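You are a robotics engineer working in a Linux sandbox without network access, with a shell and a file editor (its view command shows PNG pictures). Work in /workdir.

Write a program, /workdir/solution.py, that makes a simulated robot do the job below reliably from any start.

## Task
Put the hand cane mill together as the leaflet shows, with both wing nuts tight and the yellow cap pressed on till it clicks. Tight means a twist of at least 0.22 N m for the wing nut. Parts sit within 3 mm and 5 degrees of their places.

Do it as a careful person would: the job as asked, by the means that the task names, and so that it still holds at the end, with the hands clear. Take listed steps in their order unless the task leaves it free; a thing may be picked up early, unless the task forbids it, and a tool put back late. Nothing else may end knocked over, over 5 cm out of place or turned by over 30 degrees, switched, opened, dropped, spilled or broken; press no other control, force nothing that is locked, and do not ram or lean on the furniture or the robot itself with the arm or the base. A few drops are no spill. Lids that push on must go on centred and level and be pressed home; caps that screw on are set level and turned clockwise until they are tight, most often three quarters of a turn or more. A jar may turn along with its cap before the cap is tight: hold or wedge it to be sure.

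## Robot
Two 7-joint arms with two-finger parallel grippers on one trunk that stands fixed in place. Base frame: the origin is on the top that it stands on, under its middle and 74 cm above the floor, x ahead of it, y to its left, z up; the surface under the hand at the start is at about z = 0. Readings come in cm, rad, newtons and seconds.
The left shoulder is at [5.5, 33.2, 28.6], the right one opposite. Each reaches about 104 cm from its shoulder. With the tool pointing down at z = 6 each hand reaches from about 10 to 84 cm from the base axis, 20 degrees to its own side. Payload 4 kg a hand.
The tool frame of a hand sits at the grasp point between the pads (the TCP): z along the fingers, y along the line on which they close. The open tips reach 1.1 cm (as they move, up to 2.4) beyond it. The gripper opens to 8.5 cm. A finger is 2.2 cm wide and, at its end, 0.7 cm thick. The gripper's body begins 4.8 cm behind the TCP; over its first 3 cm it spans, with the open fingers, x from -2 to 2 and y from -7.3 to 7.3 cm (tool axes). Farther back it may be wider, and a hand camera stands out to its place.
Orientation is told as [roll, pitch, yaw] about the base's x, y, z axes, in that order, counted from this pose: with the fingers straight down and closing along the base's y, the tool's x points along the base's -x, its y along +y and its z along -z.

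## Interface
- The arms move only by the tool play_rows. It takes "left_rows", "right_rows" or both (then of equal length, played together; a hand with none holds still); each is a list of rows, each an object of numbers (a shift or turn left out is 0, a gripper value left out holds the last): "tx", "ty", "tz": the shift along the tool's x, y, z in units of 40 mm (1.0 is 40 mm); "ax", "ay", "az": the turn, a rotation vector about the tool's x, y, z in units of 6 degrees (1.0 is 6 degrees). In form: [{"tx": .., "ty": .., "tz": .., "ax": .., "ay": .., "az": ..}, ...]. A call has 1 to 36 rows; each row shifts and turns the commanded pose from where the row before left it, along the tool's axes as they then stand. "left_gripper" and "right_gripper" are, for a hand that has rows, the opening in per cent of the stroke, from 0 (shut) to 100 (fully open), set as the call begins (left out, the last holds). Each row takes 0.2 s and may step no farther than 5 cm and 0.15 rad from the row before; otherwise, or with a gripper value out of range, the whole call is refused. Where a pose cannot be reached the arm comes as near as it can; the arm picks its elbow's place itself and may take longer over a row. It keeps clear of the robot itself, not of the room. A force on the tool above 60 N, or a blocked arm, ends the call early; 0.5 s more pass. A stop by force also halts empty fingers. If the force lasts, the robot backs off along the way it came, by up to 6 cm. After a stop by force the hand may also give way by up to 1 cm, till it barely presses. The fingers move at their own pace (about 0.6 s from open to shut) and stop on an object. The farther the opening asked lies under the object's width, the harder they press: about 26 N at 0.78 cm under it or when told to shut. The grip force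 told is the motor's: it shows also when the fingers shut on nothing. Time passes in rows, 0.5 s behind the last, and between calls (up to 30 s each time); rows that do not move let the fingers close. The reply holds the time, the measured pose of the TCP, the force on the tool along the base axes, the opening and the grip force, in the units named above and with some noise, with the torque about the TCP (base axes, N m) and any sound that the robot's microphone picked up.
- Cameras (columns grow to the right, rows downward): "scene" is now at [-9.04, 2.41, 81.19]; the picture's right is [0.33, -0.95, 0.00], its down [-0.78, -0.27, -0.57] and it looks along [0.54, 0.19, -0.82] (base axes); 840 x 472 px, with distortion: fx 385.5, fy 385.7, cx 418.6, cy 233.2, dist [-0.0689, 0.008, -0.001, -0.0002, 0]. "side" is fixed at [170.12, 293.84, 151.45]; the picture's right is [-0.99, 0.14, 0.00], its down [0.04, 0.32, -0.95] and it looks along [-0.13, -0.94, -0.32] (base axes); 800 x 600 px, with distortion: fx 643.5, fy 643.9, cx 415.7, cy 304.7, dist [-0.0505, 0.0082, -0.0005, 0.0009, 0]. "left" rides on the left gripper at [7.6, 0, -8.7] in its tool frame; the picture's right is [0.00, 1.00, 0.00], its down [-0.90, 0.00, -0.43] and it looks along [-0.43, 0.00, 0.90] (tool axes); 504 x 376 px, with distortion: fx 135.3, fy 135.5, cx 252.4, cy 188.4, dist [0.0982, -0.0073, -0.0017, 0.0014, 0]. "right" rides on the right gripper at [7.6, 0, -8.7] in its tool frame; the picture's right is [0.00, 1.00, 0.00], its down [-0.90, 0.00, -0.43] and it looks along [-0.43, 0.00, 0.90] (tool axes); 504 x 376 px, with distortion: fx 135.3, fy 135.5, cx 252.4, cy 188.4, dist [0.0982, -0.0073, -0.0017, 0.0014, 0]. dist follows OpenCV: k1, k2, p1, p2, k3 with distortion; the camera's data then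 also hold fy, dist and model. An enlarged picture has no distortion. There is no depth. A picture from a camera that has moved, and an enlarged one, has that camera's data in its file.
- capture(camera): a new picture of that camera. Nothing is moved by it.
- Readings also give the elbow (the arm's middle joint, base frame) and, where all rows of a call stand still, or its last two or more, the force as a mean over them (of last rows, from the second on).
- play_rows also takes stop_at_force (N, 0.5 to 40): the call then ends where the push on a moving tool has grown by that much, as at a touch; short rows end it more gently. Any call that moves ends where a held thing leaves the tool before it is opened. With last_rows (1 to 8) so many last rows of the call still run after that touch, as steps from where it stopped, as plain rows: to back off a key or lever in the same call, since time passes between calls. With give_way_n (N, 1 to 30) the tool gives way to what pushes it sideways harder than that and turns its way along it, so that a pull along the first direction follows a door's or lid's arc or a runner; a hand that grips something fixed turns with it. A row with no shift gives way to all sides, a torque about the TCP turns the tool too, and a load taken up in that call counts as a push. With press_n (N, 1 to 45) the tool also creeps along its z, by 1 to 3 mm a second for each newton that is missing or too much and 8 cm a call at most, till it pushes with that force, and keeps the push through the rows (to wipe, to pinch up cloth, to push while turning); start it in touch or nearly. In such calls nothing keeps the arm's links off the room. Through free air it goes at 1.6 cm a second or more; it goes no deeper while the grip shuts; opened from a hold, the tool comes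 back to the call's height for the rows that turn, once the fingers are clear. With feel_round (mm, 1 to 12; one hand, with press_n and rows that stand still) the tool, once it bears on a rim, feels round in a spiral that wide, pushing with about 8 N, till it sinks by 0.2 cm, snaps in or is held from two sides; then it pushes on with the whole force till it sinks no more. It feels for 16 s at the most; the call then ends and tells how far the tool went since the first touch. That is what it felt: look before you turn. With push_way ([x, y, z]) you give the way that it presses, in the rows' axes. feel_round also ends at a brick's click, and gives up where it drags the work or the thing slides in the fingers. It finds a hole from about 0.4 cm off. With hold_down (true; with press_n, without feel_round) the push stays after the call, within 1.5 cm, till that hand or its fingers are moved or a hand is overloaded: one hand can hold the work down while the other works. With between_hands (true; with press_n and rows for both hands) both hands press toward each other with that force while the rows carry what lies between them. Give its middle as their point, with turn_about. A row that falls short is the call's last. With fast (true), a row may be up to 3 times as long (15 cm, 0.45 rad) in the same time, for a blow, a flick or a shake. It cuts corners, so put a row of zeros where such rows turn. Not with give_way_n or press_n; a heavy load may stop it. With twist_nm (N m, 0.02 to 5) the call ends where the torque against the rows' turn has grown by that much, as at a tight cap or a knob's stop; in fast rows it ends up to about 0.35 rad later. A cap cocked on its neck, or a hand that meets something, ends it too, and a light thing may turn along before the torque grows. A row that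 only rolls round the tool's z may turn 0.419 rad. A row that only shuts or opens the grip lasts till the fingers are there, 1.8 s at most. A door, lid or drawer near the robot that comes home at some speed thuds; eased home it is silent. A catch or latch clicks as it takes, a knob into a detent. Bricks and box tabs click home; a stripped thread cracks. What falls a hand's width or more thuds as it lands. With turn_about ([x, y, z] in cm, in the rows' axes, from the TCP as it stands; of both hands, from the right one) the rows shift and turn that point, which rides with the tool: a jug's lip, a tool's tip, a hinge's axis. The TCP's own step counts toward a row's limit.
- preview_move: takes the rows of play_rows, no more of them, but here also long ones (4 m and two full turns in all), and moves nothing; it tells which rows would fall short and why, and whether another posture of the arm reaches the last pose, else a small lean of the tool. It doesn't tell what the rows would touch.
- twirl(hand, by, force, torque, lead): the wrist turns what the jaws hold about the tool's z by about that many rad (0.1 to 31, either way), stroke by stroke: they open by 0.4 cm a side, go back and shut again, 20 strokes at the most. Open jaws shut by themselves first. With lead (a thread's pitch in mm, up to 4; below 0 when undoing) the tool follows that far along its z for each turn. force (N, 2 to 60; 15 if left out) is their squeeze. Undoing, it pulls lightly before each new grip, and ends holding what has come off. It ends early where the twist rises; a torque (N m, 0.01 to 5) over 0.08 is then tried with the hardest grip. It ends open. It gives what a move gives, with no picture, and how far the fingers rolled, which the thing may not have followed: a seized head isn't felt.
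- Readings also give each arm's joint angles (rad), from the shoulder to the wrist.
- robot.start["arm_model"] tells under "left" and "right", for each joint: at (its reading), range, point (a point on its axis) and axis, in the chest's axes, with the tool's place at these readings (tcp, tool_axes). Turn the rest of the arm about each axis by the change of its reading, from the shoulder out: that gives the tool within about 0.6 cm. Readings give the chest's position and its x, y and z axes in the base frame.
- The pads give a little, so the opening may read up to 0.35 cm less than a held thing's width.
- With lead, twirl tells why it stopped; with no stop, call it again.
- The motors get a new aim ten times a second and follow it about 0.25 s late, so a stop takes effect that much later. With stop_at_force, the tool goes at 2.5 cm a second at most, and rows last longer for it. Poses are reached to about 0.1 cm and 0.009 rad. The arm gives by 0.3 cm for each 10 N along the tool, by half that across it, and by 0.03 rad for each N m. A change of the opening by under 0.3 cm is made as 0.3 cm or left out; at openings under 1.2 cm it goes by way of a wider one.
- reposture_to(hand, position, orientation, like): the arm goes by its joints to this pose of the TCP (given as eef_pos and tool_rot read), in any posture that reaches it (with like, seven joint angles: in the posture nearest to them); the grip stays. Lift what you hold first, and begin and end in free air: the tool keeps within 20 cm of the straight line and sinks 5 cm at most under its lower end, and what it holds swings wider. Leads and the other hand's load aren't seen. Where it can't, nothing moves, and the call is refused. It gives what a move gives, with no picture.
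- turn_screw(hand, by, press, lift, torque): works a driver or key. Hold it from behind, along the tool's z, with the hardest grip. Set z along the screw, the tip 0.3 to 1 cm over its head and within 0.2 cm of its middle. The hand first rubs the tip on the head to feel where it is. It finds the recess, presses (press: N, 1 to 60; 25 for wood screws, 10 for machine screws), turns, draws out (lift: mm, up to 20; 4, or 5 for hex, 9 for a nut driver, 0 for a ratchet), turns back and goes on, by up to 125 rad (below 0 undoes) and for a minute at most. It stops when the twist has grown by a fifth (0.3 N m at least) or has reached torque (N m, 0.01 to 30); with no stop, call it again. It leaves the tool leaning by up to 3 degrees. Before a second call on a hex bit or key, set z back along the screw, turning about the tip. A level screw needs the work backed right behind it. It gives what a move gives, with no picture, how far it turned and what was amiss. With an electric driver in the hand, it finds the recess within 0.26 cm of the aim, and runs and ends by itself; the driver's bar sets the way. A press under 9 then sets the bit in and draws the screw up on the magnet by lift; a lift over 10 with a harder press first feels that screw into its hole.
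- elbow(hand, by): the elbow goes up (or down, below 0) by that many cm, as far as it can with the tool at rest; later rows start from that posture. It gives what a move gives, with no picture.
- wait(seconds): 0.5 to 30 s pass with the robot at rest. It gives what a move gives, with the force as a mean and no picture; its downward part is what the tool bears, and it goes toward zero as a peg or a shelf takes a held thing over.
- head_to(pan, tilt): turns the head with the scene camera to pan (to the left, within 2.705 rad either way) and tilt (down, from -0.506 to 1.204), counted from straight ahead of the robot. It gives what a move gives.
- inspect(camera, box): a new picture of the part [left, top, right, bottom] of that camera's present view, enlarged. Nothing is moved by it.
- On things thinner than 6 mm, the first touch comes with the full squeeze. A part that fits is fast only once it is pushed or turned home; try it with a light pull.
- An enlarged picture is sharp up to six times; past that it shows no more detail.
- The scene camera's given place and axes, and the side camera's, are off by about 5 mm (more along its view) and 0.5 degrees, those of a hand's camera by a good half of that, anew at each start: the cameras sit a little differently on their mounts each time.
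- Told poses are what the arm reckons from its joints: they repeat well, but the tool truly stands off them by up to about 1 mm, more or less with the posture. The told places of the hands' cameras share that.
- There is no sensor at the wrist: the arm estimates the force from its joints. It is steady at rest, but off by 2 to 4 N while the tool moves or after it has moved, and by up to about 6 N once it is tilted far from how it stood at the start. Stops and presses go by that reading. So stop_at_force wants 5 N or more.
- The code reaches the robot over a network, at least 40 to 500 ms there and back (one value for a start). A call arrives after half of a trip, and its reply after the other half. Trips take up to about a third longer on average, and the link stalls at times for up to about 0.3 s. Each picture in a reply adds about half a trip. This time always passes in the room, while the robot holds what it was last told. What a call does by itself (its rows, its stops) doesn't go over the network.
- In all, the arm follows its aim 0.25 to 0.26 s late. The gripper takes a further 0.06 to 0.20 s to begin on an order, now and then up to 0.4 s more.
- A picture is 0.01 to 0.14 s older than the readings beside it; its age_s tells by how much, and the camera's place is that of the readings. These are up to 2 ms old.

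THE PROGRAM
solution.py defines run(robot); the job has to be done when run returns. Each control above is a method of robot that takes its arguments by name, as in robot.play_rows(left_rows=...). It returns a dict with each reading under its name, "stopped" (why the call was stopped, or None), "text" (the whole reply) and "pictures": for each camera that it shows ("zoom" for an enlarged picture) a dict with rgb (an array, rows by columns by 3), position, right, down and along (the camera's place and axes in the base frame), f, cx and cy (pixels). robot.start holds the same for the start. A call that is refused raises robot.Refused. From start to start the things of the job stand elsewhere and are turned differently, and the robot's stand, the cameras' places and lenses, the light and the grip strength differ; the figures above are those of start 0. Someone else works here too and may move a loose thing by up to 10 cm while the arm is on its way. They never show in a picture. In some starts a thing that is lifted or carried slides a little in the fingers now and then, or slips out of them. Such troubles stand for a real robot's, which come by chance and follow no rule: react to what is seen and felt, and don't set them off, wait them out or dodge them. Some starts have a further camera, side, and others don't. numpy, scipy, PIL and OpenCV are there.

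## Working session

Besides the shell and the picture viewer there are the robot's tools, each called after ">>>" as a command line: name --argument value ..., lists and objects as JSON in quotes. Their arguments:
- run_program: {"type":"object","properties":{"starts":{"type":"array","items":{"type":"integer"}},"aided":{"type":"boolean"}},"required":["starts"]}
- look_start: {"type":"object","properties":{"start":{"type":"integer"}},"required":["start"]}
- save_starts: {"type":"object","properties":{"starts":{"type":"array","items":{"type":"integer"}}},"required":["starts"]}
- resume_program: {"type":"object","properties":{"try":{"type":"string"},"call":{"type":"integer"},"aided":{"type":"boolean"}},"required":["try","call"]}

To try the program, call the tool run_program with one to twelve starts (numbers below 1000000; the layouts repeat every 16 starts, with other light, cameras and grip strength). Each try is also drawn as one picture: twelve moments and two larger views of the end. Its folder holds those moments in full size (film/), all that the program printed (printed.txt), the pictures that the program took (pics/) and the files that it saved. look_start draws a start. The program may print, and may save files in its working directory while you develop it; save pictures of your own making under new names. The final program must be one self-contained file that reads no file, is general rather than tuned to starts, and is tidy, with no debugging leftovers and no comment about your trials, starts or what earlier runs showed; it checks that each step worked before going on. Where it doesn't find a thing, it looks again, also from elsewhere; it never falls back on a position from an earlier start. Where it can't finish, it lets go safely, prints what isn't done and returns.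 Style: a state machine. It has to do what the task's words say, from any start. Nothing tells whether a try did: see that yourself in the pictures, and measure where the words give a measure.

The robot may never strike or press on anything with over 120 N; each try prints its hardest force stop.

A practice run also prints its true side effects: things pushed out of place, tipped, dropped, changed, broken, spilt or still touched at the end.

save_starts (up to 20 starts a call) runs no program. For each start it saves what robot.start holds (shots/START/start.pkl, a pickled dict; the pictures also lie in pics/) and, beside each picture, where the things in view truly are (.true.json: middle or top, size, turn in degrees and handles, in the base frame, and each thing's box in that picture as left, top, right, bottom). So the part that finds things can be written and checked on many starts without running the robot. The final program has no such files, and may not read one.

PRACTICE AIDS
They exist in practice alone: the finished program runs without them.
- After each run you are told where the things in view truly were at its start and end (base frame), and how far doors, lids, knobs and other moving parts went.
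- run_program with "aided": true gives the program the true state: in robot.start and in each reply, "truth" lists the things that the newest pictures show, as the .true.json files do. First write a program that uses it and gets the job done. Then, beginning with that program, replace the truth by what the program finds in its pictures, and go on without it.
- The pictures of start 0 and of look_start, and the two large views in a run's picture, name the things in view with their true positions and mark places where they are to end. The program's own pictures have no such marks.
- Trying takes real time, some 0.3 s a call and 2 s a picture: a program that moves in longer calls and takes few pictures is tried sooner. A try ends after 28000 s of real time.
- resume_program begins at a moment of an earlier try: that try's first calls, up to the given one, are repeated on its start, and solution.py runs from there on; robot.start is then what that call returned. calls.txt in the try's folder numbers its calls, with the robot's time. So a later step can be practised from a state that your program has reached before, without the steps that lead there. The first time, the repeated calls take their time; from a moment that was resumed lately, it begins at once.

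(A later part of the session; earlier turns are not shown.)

```bash
cd /workdir && cat src/l_job.py src/j_seats.py src/i_rig.py
```

```text
from k_skills import *  # DEV


# ----------------------------------------------------------------------------------------------
# The job as a state machine. Each state does one step and gives the state that follows.
# ----------------------------------------------------------------------------------------------
PATIENCE = 12  # steps that may go wrong or be added for one seat
EARLY_MOVES = 10  # how often parts may be taken before their turn


class Job:
    def __init__(self, robot):
        self.rig = Fitter(robot)
        self.world = self.rig.world
        self.thing = self.leg = self.goal = self.setback = None
        self.near = None  # where a missing part was last known
        self.tools = []  # the tool's poses for the present leg
        self.tries = self.early = 0

    @property
    def todo(self):
        return [seat for seat in SEATS if seat not in self.world.seated]

    @property
    def seat(self):
        return self.todo[0]

    def run(self, state):
        while state:
            try:
                state = state()
            except (Setback, self.rig.link.robot.Refused) as setback:
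                print(f"Setback: {setback}")
                self.setback, self.tries = setback, self.tries + 1
                state = self.recover if self.tries <= PATIENCE else self.give_up

    def survey(self):
        self.rig.survey()
        self.near = self.world.base.middle
        self.world.note_top()
        return self.seek

    def seek(self):
        self.rig.seek(self.near)
        return self.choose

    def best_step(self):
        """The cost, leg and part of the next step: for a part that later ones would hem in, else for the next seat."""
        world, todo = self.world, self.todo
        for thing in world.loose if self.early < EARLY_MOVES else ():
            last = max(k for k, seat in enumerate(todo) if seat.kind is thing.kind)
            coming = [(seat.kind.shape, seat.poses(world)[0]) for seat in todo[:last]]
            if hemmed_in(world, thing, coming):
                cost, leg = plan(world, thing, self.seat) if thing.kind is self.seat.kind else plan(world, thing, todo[last], coming)
                if np.isfinite(cost):
                    self.early += 1
                    return cost, leg, thing
        plans = [(*plan(world, thing, self.seat), thing) for thing in world.loose if thing.kind is self.seat.kind]
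        return min(plans, key=lambda option: option[0], default=(np.inf, None, None))

    def choose(self):
        if not self.todo:
            return self.finish
        save_job(self)  # DEV
        cost, self.leg, self.thing = self.best_step()
        log(self.rig, "CHOOSE", None, None, len(self.world.seated), self.seat.kind.name, float(cost), self.leg and (self.thing.kind.name, fmt(self.thing.middle), self.leg.arm.side, self.leg.dragged, round(math.degrees(math.acos(min(1, -(self.thing.pose @ self.leg.grasp)[2, 2])))), self.thing.rest, self.leg.rest), self.rig.link.readings["clock"])  # DEV
        return self.pick if np.isfinite(cost) else self.give_up

    def pick(self):
        self.tools = []
        self.rig.approach(self.thing, self.leg)
        self.tools = [self.thing.pose @ self.leg.grasp]
        self.rig.take(self.thing, self.leg)
        self.tools = [self.leg.end @ self.leg.grasp]
        return self.place if self.leg.rest is None else self.restand

    def restand(self):
        self.tries += 1
        self.rig.set_down()
        return self.choose if self.tries <= PATIENCE else self.give_up

    def place(self):
        self.rig.link.sounds.clear()
        self.goal = self.rig.insert(self.seat)
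        return self.tighten if self.seat.kind is NUT else self.release

    def tighten(self):
        self.rig.screw_down(self.goal)
        self.goal = self.goal @ turn(z=rotvec(inverse(self.goal) @ self.rig.carry.pose)[2])
        return self.release

    def release(self):
        self.rig.let_go()
        return self.press if self.seat.kind is CAP else self.confirm

    def press(self):
        if not self.rig.clicked():
            self.rig.press_home(self.leg.arm, self.thing)
        return self.confirm

    def confirm(self):
        """Counts the part as seated if it shows at its place."""
        if self.rig.height_over(self.leg.arm, self.thing, self.goal) > 0.45 and self.seat.kind is not NUT:
            raise Setback(f"the {self.thing.kind.name} sits too high")
        if self.seat.kind is CAP and not self.rig.clicked():
            raise Setback("the cap has not clicked")
        self.thing.pose = self.leg.end @ turn(z=rotvec(inverse(self.leg.end) @ self.thing.pose)[2])
        self.world.loose.remove(self.thing)
        self.world.seated[self.seat] = self.thing
        self.world.shunned, self.tries = [], 0
        return self.review if self.todo and self.seat.kind is PLATE else self.choose

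    def review(self):
        """Makes sure that the parts which stand free on the base are still there."""
        while self.rig.review(self.world.unsecured(), apply(self.world.base.pose, 8 * UP)):
            self.near = self.world.base.middle
        return self.seek

    def recover(self):
        """Frees the hand, and forgets the place of a part that has gone astray."""
        rig, carry = self.rig, self.rig.carry
        if self.world.top is None:
            return self.survey
        if not isinstance(self.setback, Changed):
            self.world.shunned += self.tools
        self.tools = []
        if carry and carry.empty:
            rig.carry = None
            self.setback = Lost(carry.thing, carry.pose[:3, 3], "has slipped out")
        elif carry:
            self.put_aside()
        if isinstance(self.setback, Lost):
            self.world.forget(self.setback.thing)
            self.near = self.setback.near
        where = self.leg.arm.pose[:3, 3] if self.leg else self.near
        if not isinstance(self.setback, (Lost, Changed)):
            rig.review([thing for thing in self.world.loose if np.linalg.norm((thing.middle - where)[:2]) < 18], where * (1, 1, 0))
        return self.review if np.linalg.norm((self.world.base.middle - where)[:2]) < 25 else self.seek

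    def put_aside(self):
        leg = plan_aside(self.world, self.rig.carry)
        if leg is None:
            raise Setback("there is no place to set the part down")
        self.rig.carry.leg = leg
        self.rig.set_down()

    def give_up(self):
        for step in (self.put_aside, self.rig.let_go):
            with contextlib.suppress(Setback, self.rig.link.robot.Refused):
                if self.rig.carry:
                    step()
        return self.finish

    def finish(self):
        for arm in self.rig.arms:
            with contextlib.suppress(Setback, self.rig.link.robot.Refused):
                if not arm.parked:
                    self.rig.park(arm)
        left = [seat.kind.name for seat in self.todo]
        print("Not fitted: " + ", ".join(left) if left else "The mill is put together.")


def run(robot):
    job = Job(robot)
    job.run(job.survey)
from i_rig import *  # DEV


# ----------------------------------------------------------------------------------------------
# The parts' places on the mill, in the leaflet's order
# ----------------------------------------------------------------------------------------------
class Seat:
    """A part's place in the base's frame. gates: the heights over it at which the part meets a hole or a pin.
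    sweep: the angles through which the hand turns it there. upright: how much it matters that the tool
    stands upright. yaws: the ways in which the part may be turned. key: the height at which it meets a
    hexagon. landing: the height at which it comes to rest before it is screwed or pressed home.
    berth: how far beside the place it is brought down, to keep off its neighbours."""

    def __init__(self, kind, place, gates, sweep=(0.0,), upright=1.5, yaws=(0.0,), key=0.0, landing=0.0, berth=(0, 0, 0)):
        self.kind, self.at, self.gates = kind, shift(*place), gates
        self.sweep, self.upright, self.yaws, self.key = sweep, upright, yaws, key
        self.landing, self.berth = landing, berth
        self.rise = gates[0] + 3.0

    def poses(self, world):
        return [world.base.pose @ self.at @ turn(z=yaw) for yaw in self.yaws]


BORES = (0.0, -PITCH, PITCH)
ROLLER_FOOT, PLATE_TOP = BOSS_TOP + FLANGE - STUB, POST_TOP + PLATE_THICKNESS
GEAR_FOOT = PLATE_TOP + FLANGE
SHORT_TOP, LONG_TOP, SPIGOT_TOP = ROLLER_FOOT + SHORT_HEX, ROLLER_FOOT + LONG_HEX, ROLLER_FOOT + 18.8
CRANK_FOOT = GEAR_FOOT + GEAR_HEIGHT
WIGGLE = (-0.55, 0.0, 0.55)
MESHING = np.radians((6, 18, 30, 42, 54))  # the turns at which a tooth meets a gap of the middle gear
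SEATS = [
    *(Seat(BUSH, (x, 0, BOSS_TOP - NECK), (NECK,)) for x in BORES),
    Seat(GUIDE, (*POCKET, POCKET_FLOOR), (BOSS_TOP - POCKET_FLOOR,)),
    *(Seat(SHORT if x else LONG, (x, 0, ROLLER_FOOT), (STUB,), berth=(0.16 * x, 1.5, 0)) for x in BORES),
    Seat(PLATE, (0, 0, POST_TOP), (SPIGOT_TOP - POST_TOP, STUD_TOP - POST_TOP)),
    *(Seat(BUSH, (x, 0, PLATE_TOP - NECK), ((SHORT_TOP if x else SPIGOT_TOP) - PLATE_TOP + NECK, NECK)) for x in BORES),
    *(Seat(NUT, (x, 0, PLATE_TOP), (STUD_TOP - PLATE_TOP,), np.linspace(0, -4, 9), 1000, np.arange(6) * PI / 6, landing=0.7)
      for x in (-POST, POST)),
    Seat(GEAR, (0, 0, GEAR_FOOT), (SPIGOT_TOP - GEAR_FOOT,), WIGGLE, key=LONG_TOP - GEAR_FOOT),
    *(Seat(GEAR, (x, 0, GEAR_FOOT), (SHORT_TOP - GEAR_FOOT,), WIGGLE, yaws=MESHING, key=SHORT_TOP - GEAR_FOOT) for x in BORES[1:]),
    Seat(CRANK, (0, 0, CRANK_FOOT), (SPIGOT_TOP - CRANK_FOOT,), WIGGLE, key=LONG_TOP - CRANK_FOOT),
    Seat(CAP, (0, 0, CRANK_FOOT + HUB_HEIGHT), (SPIGOT_TOP - CRANK_FOOT - HUB_HEIGHT,), upright=1000, landing=0.4),
]
IN_RACK = Seat(SHORT, (0, 0, RACK_TOP - STUB), (STUB,))  # where a roller that lay is stood up
from h_plan import *  # DEV


# ----------------------------------------------------------------------------------------------
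# Moving about, and looking over the table
# ----------------------------------------------------------------------------------------------
LOOKING_HEIGHT, LOOKING_WIDTH = 38.0, 4.0
BUMP = 14.0  # N, at which the hand stops on its way down
SHOWS, PLAIN = 0.45, 0.62  # the share of a thing's edges that must show for it to be there, and to leave no doubt
WORK_AREA = Shape().box((-68, 68), (-34, 36), (0, 12), False)  # about the base
TILES = [(x, y, 0) for x in (46, 23, 0, -23, -46) for y in (-11, 13)]  # in the base's frame


class Setback(Exception):
    """A step did not go as it should."""


class Rig:
    """Both arms in their world. Only one works at a time, the other waits out of its way."""

    def __init__(self, robot):
        self.link = Link(robot)
        self.arms = [Arm(self.link, "left"), Arm(self.link, "right")]
        self.world = World(self.arms)

    def travel(self, arm, goal, opening=None, load=None):
        for other in self.arms:
            if other is not arm and not other.parked:
                self.park(other)
        arm.parked = False
        self.go(arm, goal, opening, load)

    def park(self, arm):
        self.go(arm, arm.over(1.0 if arm.sign > 0 else -0.8, 30, 46), LOOKING_WIDTH)
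        arm.parked = True

    def go(self, arm, goal, opening, load=None):
        widths = [round(width, 1) for width in sorted([arm.width, arm.width if opening is None else opening])]
        for again in (False, True):
            if again or abs(arm.reading("joint angles")[2]) > 1.5:
                log(self, "twisted", None, None, arm.side, arm.reading("joint angles"), arm.pose[:3, 3])  # DEV
                arm.follow([arm.raised(arm.pose, LOOKING_HEIGHT)] * 2)
                arm.untwist()
                log(self, "untwisted", None, None, arm.reading("joint angles"), arm.pose[:3, 3])  # DEV
            way = self.world.route(arm, goal, widths, load)
            stopped = arm.follow(way, opening=opening)
            if not stopped and not arm.strays_from(way[-1]):
                arm.lift_elbow()
                stopped = arm.follow([goal] * 3, stop_at_force=BUMP)
                if not stopped and not arm.strays_from(goal):
                    return
            if stopped:
                raise Setback(f"the {arm.side} arm was {stopped}")
            print("strayed", (inverse(way[-1]) @ arm.pose)[:3, 3], rotvec(inverse(way[-1]) @ arm.pose), arm.reading("joint angles"), arm.postures(way[-1])[0])  # DEV
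        raise Setback(f"the {arm.side} arm did not get there")

    def viewpoint(self, point, slant, taken=()):
        """The arm and pose from which the point shows at that angle from the vertical, apart from the taken eyes."""
        relief, options = self.world.relief(), []
        for arm in self.arms:
            poses = np.array([arm.over(azimuth, out, LOOKING_HEIGHT) for azimuth in np.arange(-1.7, 1.75, 0.1) for out in range(24, 62, 3)])
            eyes = (poses @ MOUNT)[:, :3, 3]
            sights = unit(point - eyes)
            ahead = np.einsum("nij,ni->nj", poses[:, :3, :3], sights)
            costs = 10 * np.abs(np.arccos(-sights[:, 2]) - slant) + 0.2 * reach_costs(arm, poses, 0) + 0.3 * arm.parked
            costs += 10 * (np.abs(ahead[:, 0]) > 0.33) + 0.005 * np.linalg.norm(poses[:, :3, 3] - arm.pose[:3, 3], axis=1)
            costs += 3 * relief.crowding(poses, LOOKING_WIDTH) + sum(3.0 * (np.linalg.norm(eyes - eye, axis=1) < 14) for eye in taken)
            options += [(cost, arm, pose) for cost, pose in zip(costs, poses) if np.isfinite(cost)]
        options.sort(key=lambda option: option[0])
        bodies = [*self.world.robot, *(thing.body for thing in self.world.things if np.linalg.norm((thing.middle - point)[:2]) > 2)]
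        for _, arm, pose in options[:60]:
            if not any(shape.hides(*apply(inverse(place), [apply(pose, MOUNT[:3, 3])]), apply(inverse(place), [point]))[0] for shape, place in bodies):
                return arm, pose
        return options[0][1:]

    def look_from(self, arm, pose, points):
        self.travel(arm, pose, LOOKING_WIDTH)
        if arm.mount_support < 0.75:
            arm.calibrate()
        return arm.look(points)

    def find_base(self):
        """Looks for the mill's base with the head, in several ways if need be."""
        for pan in (None, 0.0, 0.7, -0.7):
            if pan is not None:
                self.link.call("head_to", pan=pan, tilt=1.0)
            data = self.link.call("capture", camera="scene")["pictures"]["scene"]
            view = View(data, camera_pose(data))
            red, green, blue = np.moveaxis(view.smooth + 4, 2, 0)
            fill = cv2.GaussianBlur(((green > 1.25 * red) & (green > 1.05 * blue)).astype(np.float32), (0, 0), 18)
            place = shift(*view.on_level(np.unravel_index(fill.argmax(), fill.shape)[::-1], 2.5)[:2])
            poses = [fit([view], BASE.shape, pose, FLAT * 1.5, (5, 3, 2))
                     for _, pose in search(view, BASE.shape, [place @ pose for pose in BASE.turns(0, PI / 36)], 9, keep=6)]
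            support, pose = max(((edge_support([view], BASE.shape, pose), pose) for pose in poses), key=lambda result: result[0])
            log(self, "base", None, None, support)  # DEV
            if support > 0.3:
                self.world.base = Thing(BASE, pose)
                return view
        raise Setback("the mill's base is not to be seen")

    def find_leaflet(self, wide, views):
        """The leaflet stands behind the base on the spout's side and faces the work."""
        base = self.world.base.pose
        poses = [base @ shift(38, 25) @ turn(z=PI / 2 + angle) for angle in np.radians(np.arange(-40, 41, 3))]
        poses = [fit(wide + views, LEAFLET.shape, pose, FLAT * 1.5, (10, 6, 3))
                 for view in wide for _, pose in search(view, LEAFLET.shape, poses, 18, keep=4)]
        self.world.leaflet = Thing(LEAFLET, max(poses, key=lambda pose: edge_support(wide + views, LEAFLET.shape, pose)))

    def scan(self, points):
        """Pictures of the table round the points from above, in an order that spares ways."""
        stops = [(*self.viewpoint(point, 0.0), point) for point in points]
        stops.sort(key=lambda stop: (stop[0].parked, -stop[0].sign, -stop[0].sign * stop[0].postures(stop[1])[0][0]))
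        return [self.look_from(arm, pose, point + ring(19, 0, 8)) for arm, pose, point in stops]

    def survey(self):
        """Finds the base, the leaflet, the rack and as many of the parts as show from above."""
        world = self.world
        for arm in self.arms:
            self.park(arm)
        wide = [self.find_base()]
        tiles = apply(world.base.pose, TILES)
        views = self.scan(tiles[:4])
        wide.append(min(self.arms, key=lambda arm: arm.parked).look())
        views += self.scan(tiles[4:])
        world.base.pose = fit(views, *world.base.body, FLAT * 1.5, (14, 8, 4, 3))
        self.find_leaflet(wide, views)
        self.recognise(views, world.missing())
        log(self, "survey", None, None, len(views), len(world.loose), [kind.name for kind in world.missing()], [round(a.mount_support, 2) for a in self.arms])  # DEV

    def seek(self, near):
        """Looks for the missing parts, first near that point, from above and then from the side."""
        tiles = sorted(apply(self.world.base.pose, TILES), key=lambda tile: np.linalg.norm(tile - near))
        for slant, point in itertools.product((0.0, 0.55), [near * (1, 1, 0), *tiles]):
            if not self.world.missing():
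                break
            self.recognise([self.look_from(*self.viewpoint(point, slant), point + ring(17, 0, 8))], self.world.missing())
            log(self, "seek", None, None, slant, point, [kind.name for kind in self.world.missing()])  # DEV

    def looks_at(self, things, point):
        """Pictures of the things from several sides, each taken when it is asked for."""
        eyes = []
        for slant in (0.45, 0.6, 0.2):
            view = self.look_from(*self.viewpoint(point, slant, eyes), around(np.vstack([thing.corners for thing in things]), 2.5))
            eyes.append(view.eye)
            yield view

    def review(self, things, point):
        """Forgets those of the things round the point that no longer show where they were. Tells whether there were any."""
        unseen, absent = list(things), []
        for view in self.looks_at(things, point) if things else ():
            for thing in list(unseen):
                screens = self.world.bodies(thing)
                hits = edge_hits([view], thing.kind.shape, closest_fit(view, thing, [thing.pose], 0.5, screens, 1).pose, screens)
                log(self, "review", view, [thing.body], thing.kind.name, len(hits), float(hits.mean()) if len(hits) else 0)  # DEV
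                if len(hits) > 20:
                    unseen.remove(thing) if hits.mean() > SHOWS else absent.append(thing)
            if not unseen:
                break
        gone = [thing for thing in unseen if thing in absent]
        for thing in gone:
            self.world.forget(thing)
        return bool(gone)

    def recognise(self, views, wanted):
        """Notes the wanted things that the views show, after a second look at the doubtful ones from the side."""
        world = self.world
        known = world.things
        screens = [*world.robot, world.leaflet.body, *(thing.body for thing in world.seated.values())]
        kinds, pool = list(dict.fromkeys(wanted)), []
        for view in views:
            view.screens += screens
            prepare(view, (WORK_AREA, world.base.pose))
        for view in views:
            pool += candidates(view, views, kinds, known + pool)
        for thing in choose(views, pool, wanted, known):
            others = rivals(thing, pool)
            if thing.score < SURE or any(differ(thing, other) for other in others):
                size = max(5.0, thing.kind.radius + 2)
                view = self.look_from(*self.viewpoint(thing.middle, 0.6), around(thing.middle, size))
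                view.screens += screens
                views.append(prepare(view, (WORK_AREA, world.base.pose)))
                near = [refit(views, other) for other in pool if overlap(thing, other)]
                apart = [other for other in pool if other not in near]
                pool += candidates(view, views, [kind for kind in kinds if kind.colour == thing.kind.colour], known + apart)
        for thing in choose(views, pool, wanted, known):
            if thing.kind is RACK:
                world.rack = thing
            else:
                world.loose.append(thing)
            if thing.kind in ROLLERS:
                thing.longness = longness(showing(views, thing), thing)
        world.sort_rollers()
        snapshot((world.things, views, pool), f"{self.link.n:03d}_views.pkl")  # DEV
```

```bash
cd /workdir && cat src/f_find.py src/g_world.py; cat dev/t_drop.py
```

```text
from e_kinds import *  # DEV


# ----------------------------------------------------------------------------------------------
# Finding things in pictures
# ----------------------------------------------------------------------------------------------
LIKELY, SURE = 0.36, 0.55  # scores of agreement


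def colours(view, region):
    """Masks of the parts' colours in the region, told apart from the table's, which fills most of it."""
    logs = np.log(cv2.GaussianBlur(view.smooth, (0, 0), 1.0) + 4)
    tones = np.dstack([logs[..., 0] - logs[..., 1], logs[..., 2] - logs[..., 1], logs[..., 1]])
    samples = tones[::4, ::4][region[::4, ::4]]
    table = np.array([0.09, -0.19, 0])
    for near in (0.3, 0.15, 0.08):
        close = np.abs(samples - table)[:, :2].max(1) < near
        table = np.median(samples[close], 0) if close.any() else table
    red, blue, light = np.moveaxis(tones - table, 2, 0)
    grey = (np.abs(red + 0.05) < 0.2) & (blue - red > 0.085)
    masks = dict(red=(red > 0.62) & (blue > -0.3), yellow=(blue < -0.5) & (red > 0.05), green=red < -0.35,
                 brown=(red > 0.25) & (red < 0.62) & (blue > -0.5) & (blue < -0.05),
                 table=(np.abs(red) < 0.12) & (np.abs(blue) < 0.13) & (light > -0.75),
                 black=grey & (light < -0.9), pale=grey & (light > -1.0) | (np.abs(red) < 0.2) & (blue > -0.1) & (light > 0.55))
    return {name: mask & region for name, mask in masks.items()}


def prepare(view, area):
    """Notes the colours in the part of the view that shows the area (a shape and its pose) unhidden."""
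    view.region = view.cover(*area)
    for screen in view.screens:
        view.region &= ~view.cover(*screen, 3)
    view.colours = colours(view, view.region)
    return view


def agreement(views, thing, screens=()):
    """How well the thing's edges and colour show, from 0 to 1, in the two views that show it best."""
    scores = []
    for view in views:
        inside = view.cover(*thing.body)
        if not view.clear(thing.middle[None])[0] or (inside & view.region).sum() < max(30, 0.35 * inside.sum()):
            continue
        around = view.cover(*thing.body, 2 + round(0.25 * thing.kind.spot * view.scale(thing.middle))) & ~inside
        mask = view.colours[thing.kind.colour]
        colour = min(1, mask[inside & view.region].mean() / thing.kind.fill) * (1 - 0.8 * mask[around].sum() / (around.sum() + 1))
        colour *= min(1, 0.4 + 3 * view.colours["table"][around].sum() / (around.sum() + 1))
        whole = view.holds(view.pixels(apply(thing.pose, thing.kind.corners))).mean()
        scores.append(edge_support([view], *thing.body, screens) * colour * (0.5 + 0.5 * whole))
    best = sorted(scores, reverse=True)[:2] or [0.0]
    return max(0.9 * best[0] if len(best) < 2 else 0.7 * best[0] + 0.3 * best[1], 0.8 * best[0])


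def showing(views, thing):
    return [view for view in views if view.holds(view.pixels(thing.middle), -thing.kind.radius * view.scale(thing.middle))]


def refit(views, thing):
    near = showing(views, thing)
    thing.pose = fit(near, *thing.body, thing.doubt, (6, 4, 3), shift(*thing.middle))
    thing.score = agreement(near, thing)
    return thing


def closest_fit(view, thing, poses, span, screens, keep=5):
    """The thing where its edges fit best, tried where it is and within span of the poses. Its score is their support."""
    shape = thing.kind.shape
    poses = [thing.pose, *(pose for _, pose in search(view, shape, poses, span, keep=keep, screens=screens))]
    support, pose = best_fit(view, shape, poses, thing.doubt, shift(*thing.middle), screens)
    return Thing(thing.kind, pose, thing.rest, support)


def other_ways(view, thing, span, screens):
    """The best reading of the thing if it may lie in any way. One that leans has to fit clearly better."""
    kind, middle, readings = thing.kind, shift(*thing.middle), []
    for rest in range(len(kind.rests)):
        poses = [shift(*thing.middle[:2]) @ pose for pose in kind.turns(rest, min(0.26, 0.75 / kind.spread(rest)))]
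        readings.append(closest_fit(view, Thing(kind, poses[0], rest), poses, span, screens))
    tilts = np.vstack([np.zeros(3), *(ring(angle, 0, 12) for angle in (0.25, 0.5, 0.8))])
    for start in (thing, max(readings, key=lambda reading: reading.score)):
        poses = [moved(start.pose, (0, 0, 0, *tilt), middle) for tilt in tilts]
        poses = [shift(z=-apply(pose, kind.corners)[:, 2].min()) @ pose for pose in poses]
        readings.append(closest_fit(view, Thing(kind, start.pose, None), poses, span, screens, 8))
    return max(readings, key=lambda reading: reading.score - 0.12 * (reading.rest is None))


def guesses(view, kind, pixel, mask):
    """The ways in which a thing of this kind could make the patch of the mask at that pixel."""
    found = []
    patch = np.argwhere(mask)[:, ::-1]
    for rest, (pose, _) in enumerate(kind.rests):
        level = apply(pose, kind.middle)[2]
        spread = kind.spread(rest)
        middle, reach = pixel, spread * view.scale(view.on_level(pixel, level))
        for _ in range(4):
            near = patch[np.linalg.norm(patch - middle, axis=1) < reach]
            middle = near.mean(0) if len(near) else middle
        place = shift(*view.on_level(middle, level)[:2])
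        span = max(1.5, 0.5 * spread, 0.25 * kind.radius)
        poses = [place @ turned for turned in kind.turns(rest, min(0.26, 0.75 / spread))]
        for score, best in search(view, kind.shape, poses, span, keep=2, apart=0.3):
            if score > 0.12:
                found.append(refit([view], Thing(kind, best, rest)))
    return found


def overlap(one, other):
    """Whether two things would stand in each other."""
    apart = np.linalg.norm(one.middle - other.middle)
    if not 1.0 < apart < one.kind.radius + other.kind.radius:
        return apart <= 1.0
    middle, prints = min(one, other, key=lambda thing: thing.kind.radius).middle, np.zeros((2, 160, 160), np.uint8)
    for footprint, thing in zip(prints, (one, other)):
        for corners in thing.kind.shape.corners:
            cv2.fillConvexPoly(footprint, cv2.convexHull(((apply(thing.pose, corners) - middle)[:, :2] * 5 + 80).astype(np.int32)), 1)
    return prints.all(0).sum() > 0.4 * prints.sum((1, 2)).min()


def candidates(view, views, kinds, known=()):
    """The likely readings of the view's coloured patches that the known things leave unexplained, fitted to all views."""
    found = []
    for colour in dict.fromkeys(kind.colour for kind in kinds):
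        alike = [kind for kind in kinds if kind.colour == colour]
        size = min(kind.spot for kind in alike) * view.scale(view.on_level(view.size / 2, 0))
        mask, fresh = view.colours[colour].astype(np.uint8), [*known, *found]
        for _ in range(14):
            for thing in fresh:
                if thing.score > SURE:
                    mask[view.cover(*thing.body, 4)] = 0
            fill = cv2.GaussianBlur(mask.astype(np.float32), (0, 0), 0.9 * size)
            if fill.max() < 0.13:
                break
            pixel = np.array(np.unravel_index(fill.argmax(), fill.shape)[::-1])
            tried = sorted((guess for kind in alike for guess in guesses(view, kind, pixel, mask)), key=lambda guess: -guess.score)
            cv2.circle(mask, pixel.tolist(), int(1.8 * size), 0, -1)
            fresh = [refit(views, guess) for guess in tried[:6] if guess.score > max(0.25, 0.6 * tried[0].score)]
            found += fresh
    return found


def rivals(thing, pool):
    """The readings of the thing's place that agree with the pictures nearly as well as it does."""
    return [other for other in pool if other.score > 0.8 * thing.score and overlap(thing, other)]


def family(kind):
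    """The rollers count as one kind till they are compared."""
    return SHORT if kind is LONG else kind


def choose(views, pool, wanted, known=()):
    """The things of the wanted kinds (one entry for each thing) that the pool of readings holds.
    Of rival readings the one wins that explains the most edges."""
    wanted, found = [family(kind) for kind in wanted], []
    pool = sorted((thing for thing in pool if thing.score > LIKELY), key=lambda thing: -thing.score)
    while pool := [thing for thing in pool if family(thing.kind) in wanted and not any(overlap(thing, other) for other in [*known, *found])]:
        near = showing(views, pool[0])
        found.append(max(rivals(pool[0], pool), key=lambda thing: (edge_hits(near, *thing.body) - 0.5).sum()))
        wanted.remove(family(found[-1].kind))
    return found


def differ(one, other):
    """Whether two readings tell of different things, or of one that lies another way."""
    if family(one.kind) is not family(other.kind) or one.rest != other.rest:
        return True
    return one.period >= PI and abs(wrap(rotvec(one.pose @ inverse(other.pose))[2], one.period)) > 0.4


def longness(views, roller, screens=()):
    """How much better the long roller's shaft explains the edges there than the short one's."""
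    long, short = ((edge_hits(views, kind.shape, roller.pose, screens) - 0.4).sum() for kind in (LONG, SHORT))
    return long - short
from f_find import *  # DEV


# ----------------------------------------------------------------------------------------------
# What stands on the table, and the ways over it
# ----------------------------------------------------------------------------------------------
COLUMN = Shape().lathe([(5.0, 0), (5.0, 60)], 16, False)  # the foot and upper link of an arm
MAST = Shape().lathe([(7.0, 0), (7.0, 60)], 16, False)
MARGINS = (0.25, 0.6, 1.2, 2.5)
MAY_MOVE = 10.0  # how far someone else may have moved a loose thing
UNSEEN_HEIGHT = 28.0  # what is kept clear while the table isn't known


@functools.lru_cache(64)
def hand_points(*widths):
    """Points on the fingers at these openings, and on the rest of the hand at the last."""
    return np.vstack([finger_shape(width).cloud(0.7) for width in widths]), hand_shape(widths[-1]).cloud(1.5)


class Relief:
    """The heights of the bodies over the table, widened by each of the margins."""
    CELL, CORNER, SIZE = 0.2, np.array([-40.0, -100.0]), (800, 1050)

    def __init__(self, bodies, floor=0.0, margins=MARGINS):
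        solids = [apply(pose, corners) for shape, pose in bodies for corners in shape.corners]
        self.heights = np.full((len(margins), *self.SIZE), floor, np.float32)
        for corners in sorted(solids, key=lambda corners: corners[:, 2].max()):
            top = max(floor, float(corners[:, 2].max()))
            outline = cv2.convexHull(np.round((corners[:, 1::-1] - self.CORNER[::-1]) / self.CELL * 8).astype(np.int32))
            for heights, margin in zip(self.heights, margins):
                cv2.fillConvexPoly(heights, outline, top, shift=3)
                cv2.polylines(heights, [outline], True, top, math.ceil(2 * margin / self.CELL - 0.01), shift=3)

    def clearances(self, poses, points):
        """For each margin, pose and point, how high the point stays over the heights."""
        placed = np.asarray(poses, np.float32)[:, :3] @ np.c_[points, np.ones(len(points))].T.astype(np.float32)
        x, y = (np.clip((placed[:, k] - self.CORNER[k]) / self.CELL + 0.5, 0, self.SIZE[k] - 1).astype(int) for k in (0, 1))
        return placed[:, 2] - self.heights[:, x, y]

    def gaps(self, poses, points):
        """For each margin and pose, the least of the points' clearances."""
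        return np.hstack([self.clearances(poses[start:start + 200], points).min(2) for start in range(0, len(poses), 200)])

    def crowding(self, poses, *widths):
        """What it costs to lower the hand to each pose: more the closer it comes to anything, infinite where it touches."""
        fingers, hand = (self.gaps(poses, points) for points in hand_points(*widths))
        costs = (fingers[1] < 0.1) + 0.3 * (fingers[2] < 0.1) + (hand[2] < 1.0) + 0.3 * (hand[3] < 2.0)
        return np.where((fingers[0] < 0.1) | (hand[1] < 0.4), np.inf, costs)

    def free_spots(self, outline, count=20):
        """The places within the outline that have the most room round them."""
        within = np.zeros(self.SIZE, np.uint8)
        cv2.fillConvexPoly(within, ((outline - self.CORNER) / self.CELL)[:, ::-1].astype(np.int32), 1)
        free, inside = (cv2.distanceTransform(mask, cv2.DIST_L2, 5) * self.CELL for mask in (np.uint8(self.heights[0] == 0), within))
        room, spots = np.minimum(free, 2 * inside - 2.0), []
        while len(spots) < count and room.max() > 4.0:
            cell = np.unravel_index(room.argmax(), room.shape)
            spots.append(self.CORNER + np.array(cell) * self.CELL)
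            cv2.circle(room, (int(cell[1]), int(cell[0])), round(11 / self.CELL), 0, -1)
        return spots


class World:
    """All that is known of the table."""

    def __init__(self, arms):
        self.arms = arms
        self.robot = [(MAST, shift()), *((COLUMN, shift(*arm.shoulder[:2])) for arm in arms)]
        self.base = self.rack = self.leaflet = None
        self.loose, self.seated = [], {}  # the seated parts by their seats
        self.top = None  # the outline of what is known to be table, once it has been looked over
        self.shunned = []  # poses of the tool at which something went wrong

    @property
    def things(self):
        return [thing for thing in (self.base, self.rack, self.leaflet, *self.loose, *self.seated.values()) if thing]

    def missing(self):
        """The kinds of the things that have not been found, one entry for each."""
        return [kind for kind in (RACK, *PARTS) for _ in range(kind.count - sum(thing.kind is kind for thing in self.things))]

    def note_top(self):
        feet = np.vstack([apply(self.base.pose, rectangle(25, 20, 0)), *(thing.corners for thing in self.things)])
        self.top = cv2.convexHull(feet[feet[:, 2] < 1.0, :2].astype(np.float32))[:, 0]

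    def on_top(self, points):
        return all(cv2.pointPolygonTest(self.top, (float(x), float(y)), False) > 0 for x, y, _ in points)

    def sort_rollers(self):
        """Lets the loose roller that looks the longest count as the long one."""
        rollers = sorted((thing for thing in self.loose if thing.kind in ROLLERS), key=lambda roller: -roller.longness)
        seated = [thing.kind for thing in self.seated.values()]
        kinds = [kind for kind in ROLLERS for _ in range(kind.count - seated.count(kind))]
        for roller, kind in zip(rollers, kinds[-len(rollers):] if rollers and rollers[0].longness < 0 else kinds):
            roller.kind = kind

    def forget(self, thing):
        self.loose = [other for other in self.loose if other is not thing]
        self.seated = {seat: other for seat, other in self.seated.items() if other is not thing}
        self.rack = None if thing is self.rack else self.rack

    def unsecured(self):
        """The seated parts that a knock could unseat: those with nothing over them, till the plate is on."""
        seated = list(self.seated.values())
        if any(thing.kind is PLATE for thing in seated):
            return []
        return [thing for thing in seated if not any(np.linalg.norm((other.middle - thing.middle)[:2]) < 1
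                                                     and other.middle[2] > thing.middle[2] for other in seated)]

    def bodies(self, without=None):
        return [*self.robot, *(thing.body for thing in self.things if thing is not without)]

    def mill(self):
        """The base with what is seated on it, as one shape in the base's frame."""
        shape = Shape().add(BASE.shape, np.eye(4))
        for thing in self.seated.values():
            shape.add(thing.kind.shape, inverse(self.base.pose) @ thing.pose)
        return shape

    def relief(self, without=None):
        return Relief(self.bodies(without), UNSEEN_HEIGHT if self.top is None else 0.0)

    def route(self, arm, goal, widths, load=None):
        """The poses of a short and clear way to above the goal: straight up, then across."""
        relief = self.relief(load)
        maybe = Relief([thing.body for thing in self.loose if thing is not load], margins=(MAY_MOVE,))
        points = list(hand_points(*widths))
        if load:
            points.append(apply(inverse(arm.pose) @ load.pose, load.kind.cloud))
        points, ways = np.vstack(points), []
        for level, hump in itertools.product((0, 10, 15, 20, 25, 30, 35, 41, 48), (0, 0.2, 0.45)):
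            start, end = arm.raised(arm.pose, level), arm.raised(goal, level)
            length = start[2, 3] - arm.pose[2, 3] + end[2, 3] - goal[2, 3] + 60 * hump
            if ways and length > min(cost for cost, _ in ways):
                continue
            poses = np.array(arm.swing(start, end, hump))
            near = (relief.gaps(np.concatenate([poses, (poses[1:] + poses[:-1]) / 2]), points) < np.array(MARGINS)[:, None]).sum(1)
            strain = np.maximum(0, 0.1 - arm.postures(poses)[1]).sum()
            cost = length + near @ (3000, 300, 30, 8) + 10 * (maybe.gaps(poses, points) < 1.0).sum() + 200 * strain
            ways.append((cost, [start, start, *poses, end]))
        return min(ways, key=lambda way: way[0])[1]
exec(open('/workdir/dev/t_plan.py').read().split("if __name__")[0])
import collections
rng=np.random.default_rng(int(sys.argv[1])); N=int(sys.argv[2]); res=collections.defaultdict(list)
for kind in [k for k in PARTS if len(sys.argv)<4 or k.name[:4] in sys.argv[3:]]:
  for rest in range(len(kind.rests)):
    for n in range(N):
        s=int(rng.integers(16)); W=world(s)
        idx=rng.choice([i for i,x in enumerate(SEATS) if x.kind is kind])
        for seat in SEATS[:idx]:
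            th=[t for t in W.loose if t.kind is seat.kind][0]; W.loose.remove(th); th.pose=seat.poses(W)[0]; th.rest=0; W.seated[seat]=th
        th=[t for t in W.loose if t.kind is kind][0]; R=W.relief(th); p0=th.middle; p1=W.base.middle
        while True:
            p=p0+(p1-p0)*rng.random()+rng.normal(0,5,3)
            pose=shift(*p[:2])@turn(z=rng.uniform(0,FULL))@kind.rests[rest][0]
            if R.gaps([pose],kind.cloud)[0,0]>-0.05 and W.on_top(apply(pose,kind.corners)[::7]): break
        th.pose,th.rest=pose,rest; out=''
        for k in range(7):
            cost,leg=plan(W,th,SEATS[idx])
            if not np.isfinite(cost): out+=f'FAIL(L{s} s{idx} {fmt(apply(inverse(W.base.pose),th.middle)[:2])})'; break
            if leg.rest is None: break
            out+='D' if leg.dragged else str(leg.rest); th.pose,th.rest=leg.end,leg.rest
        else: out+='LOOP'
        res[kind.name[:5],rest].append(out or '-')
    print(kind.name[:5],rest,' '.join(res[kind.name[:5],rest]),flush=True)
```

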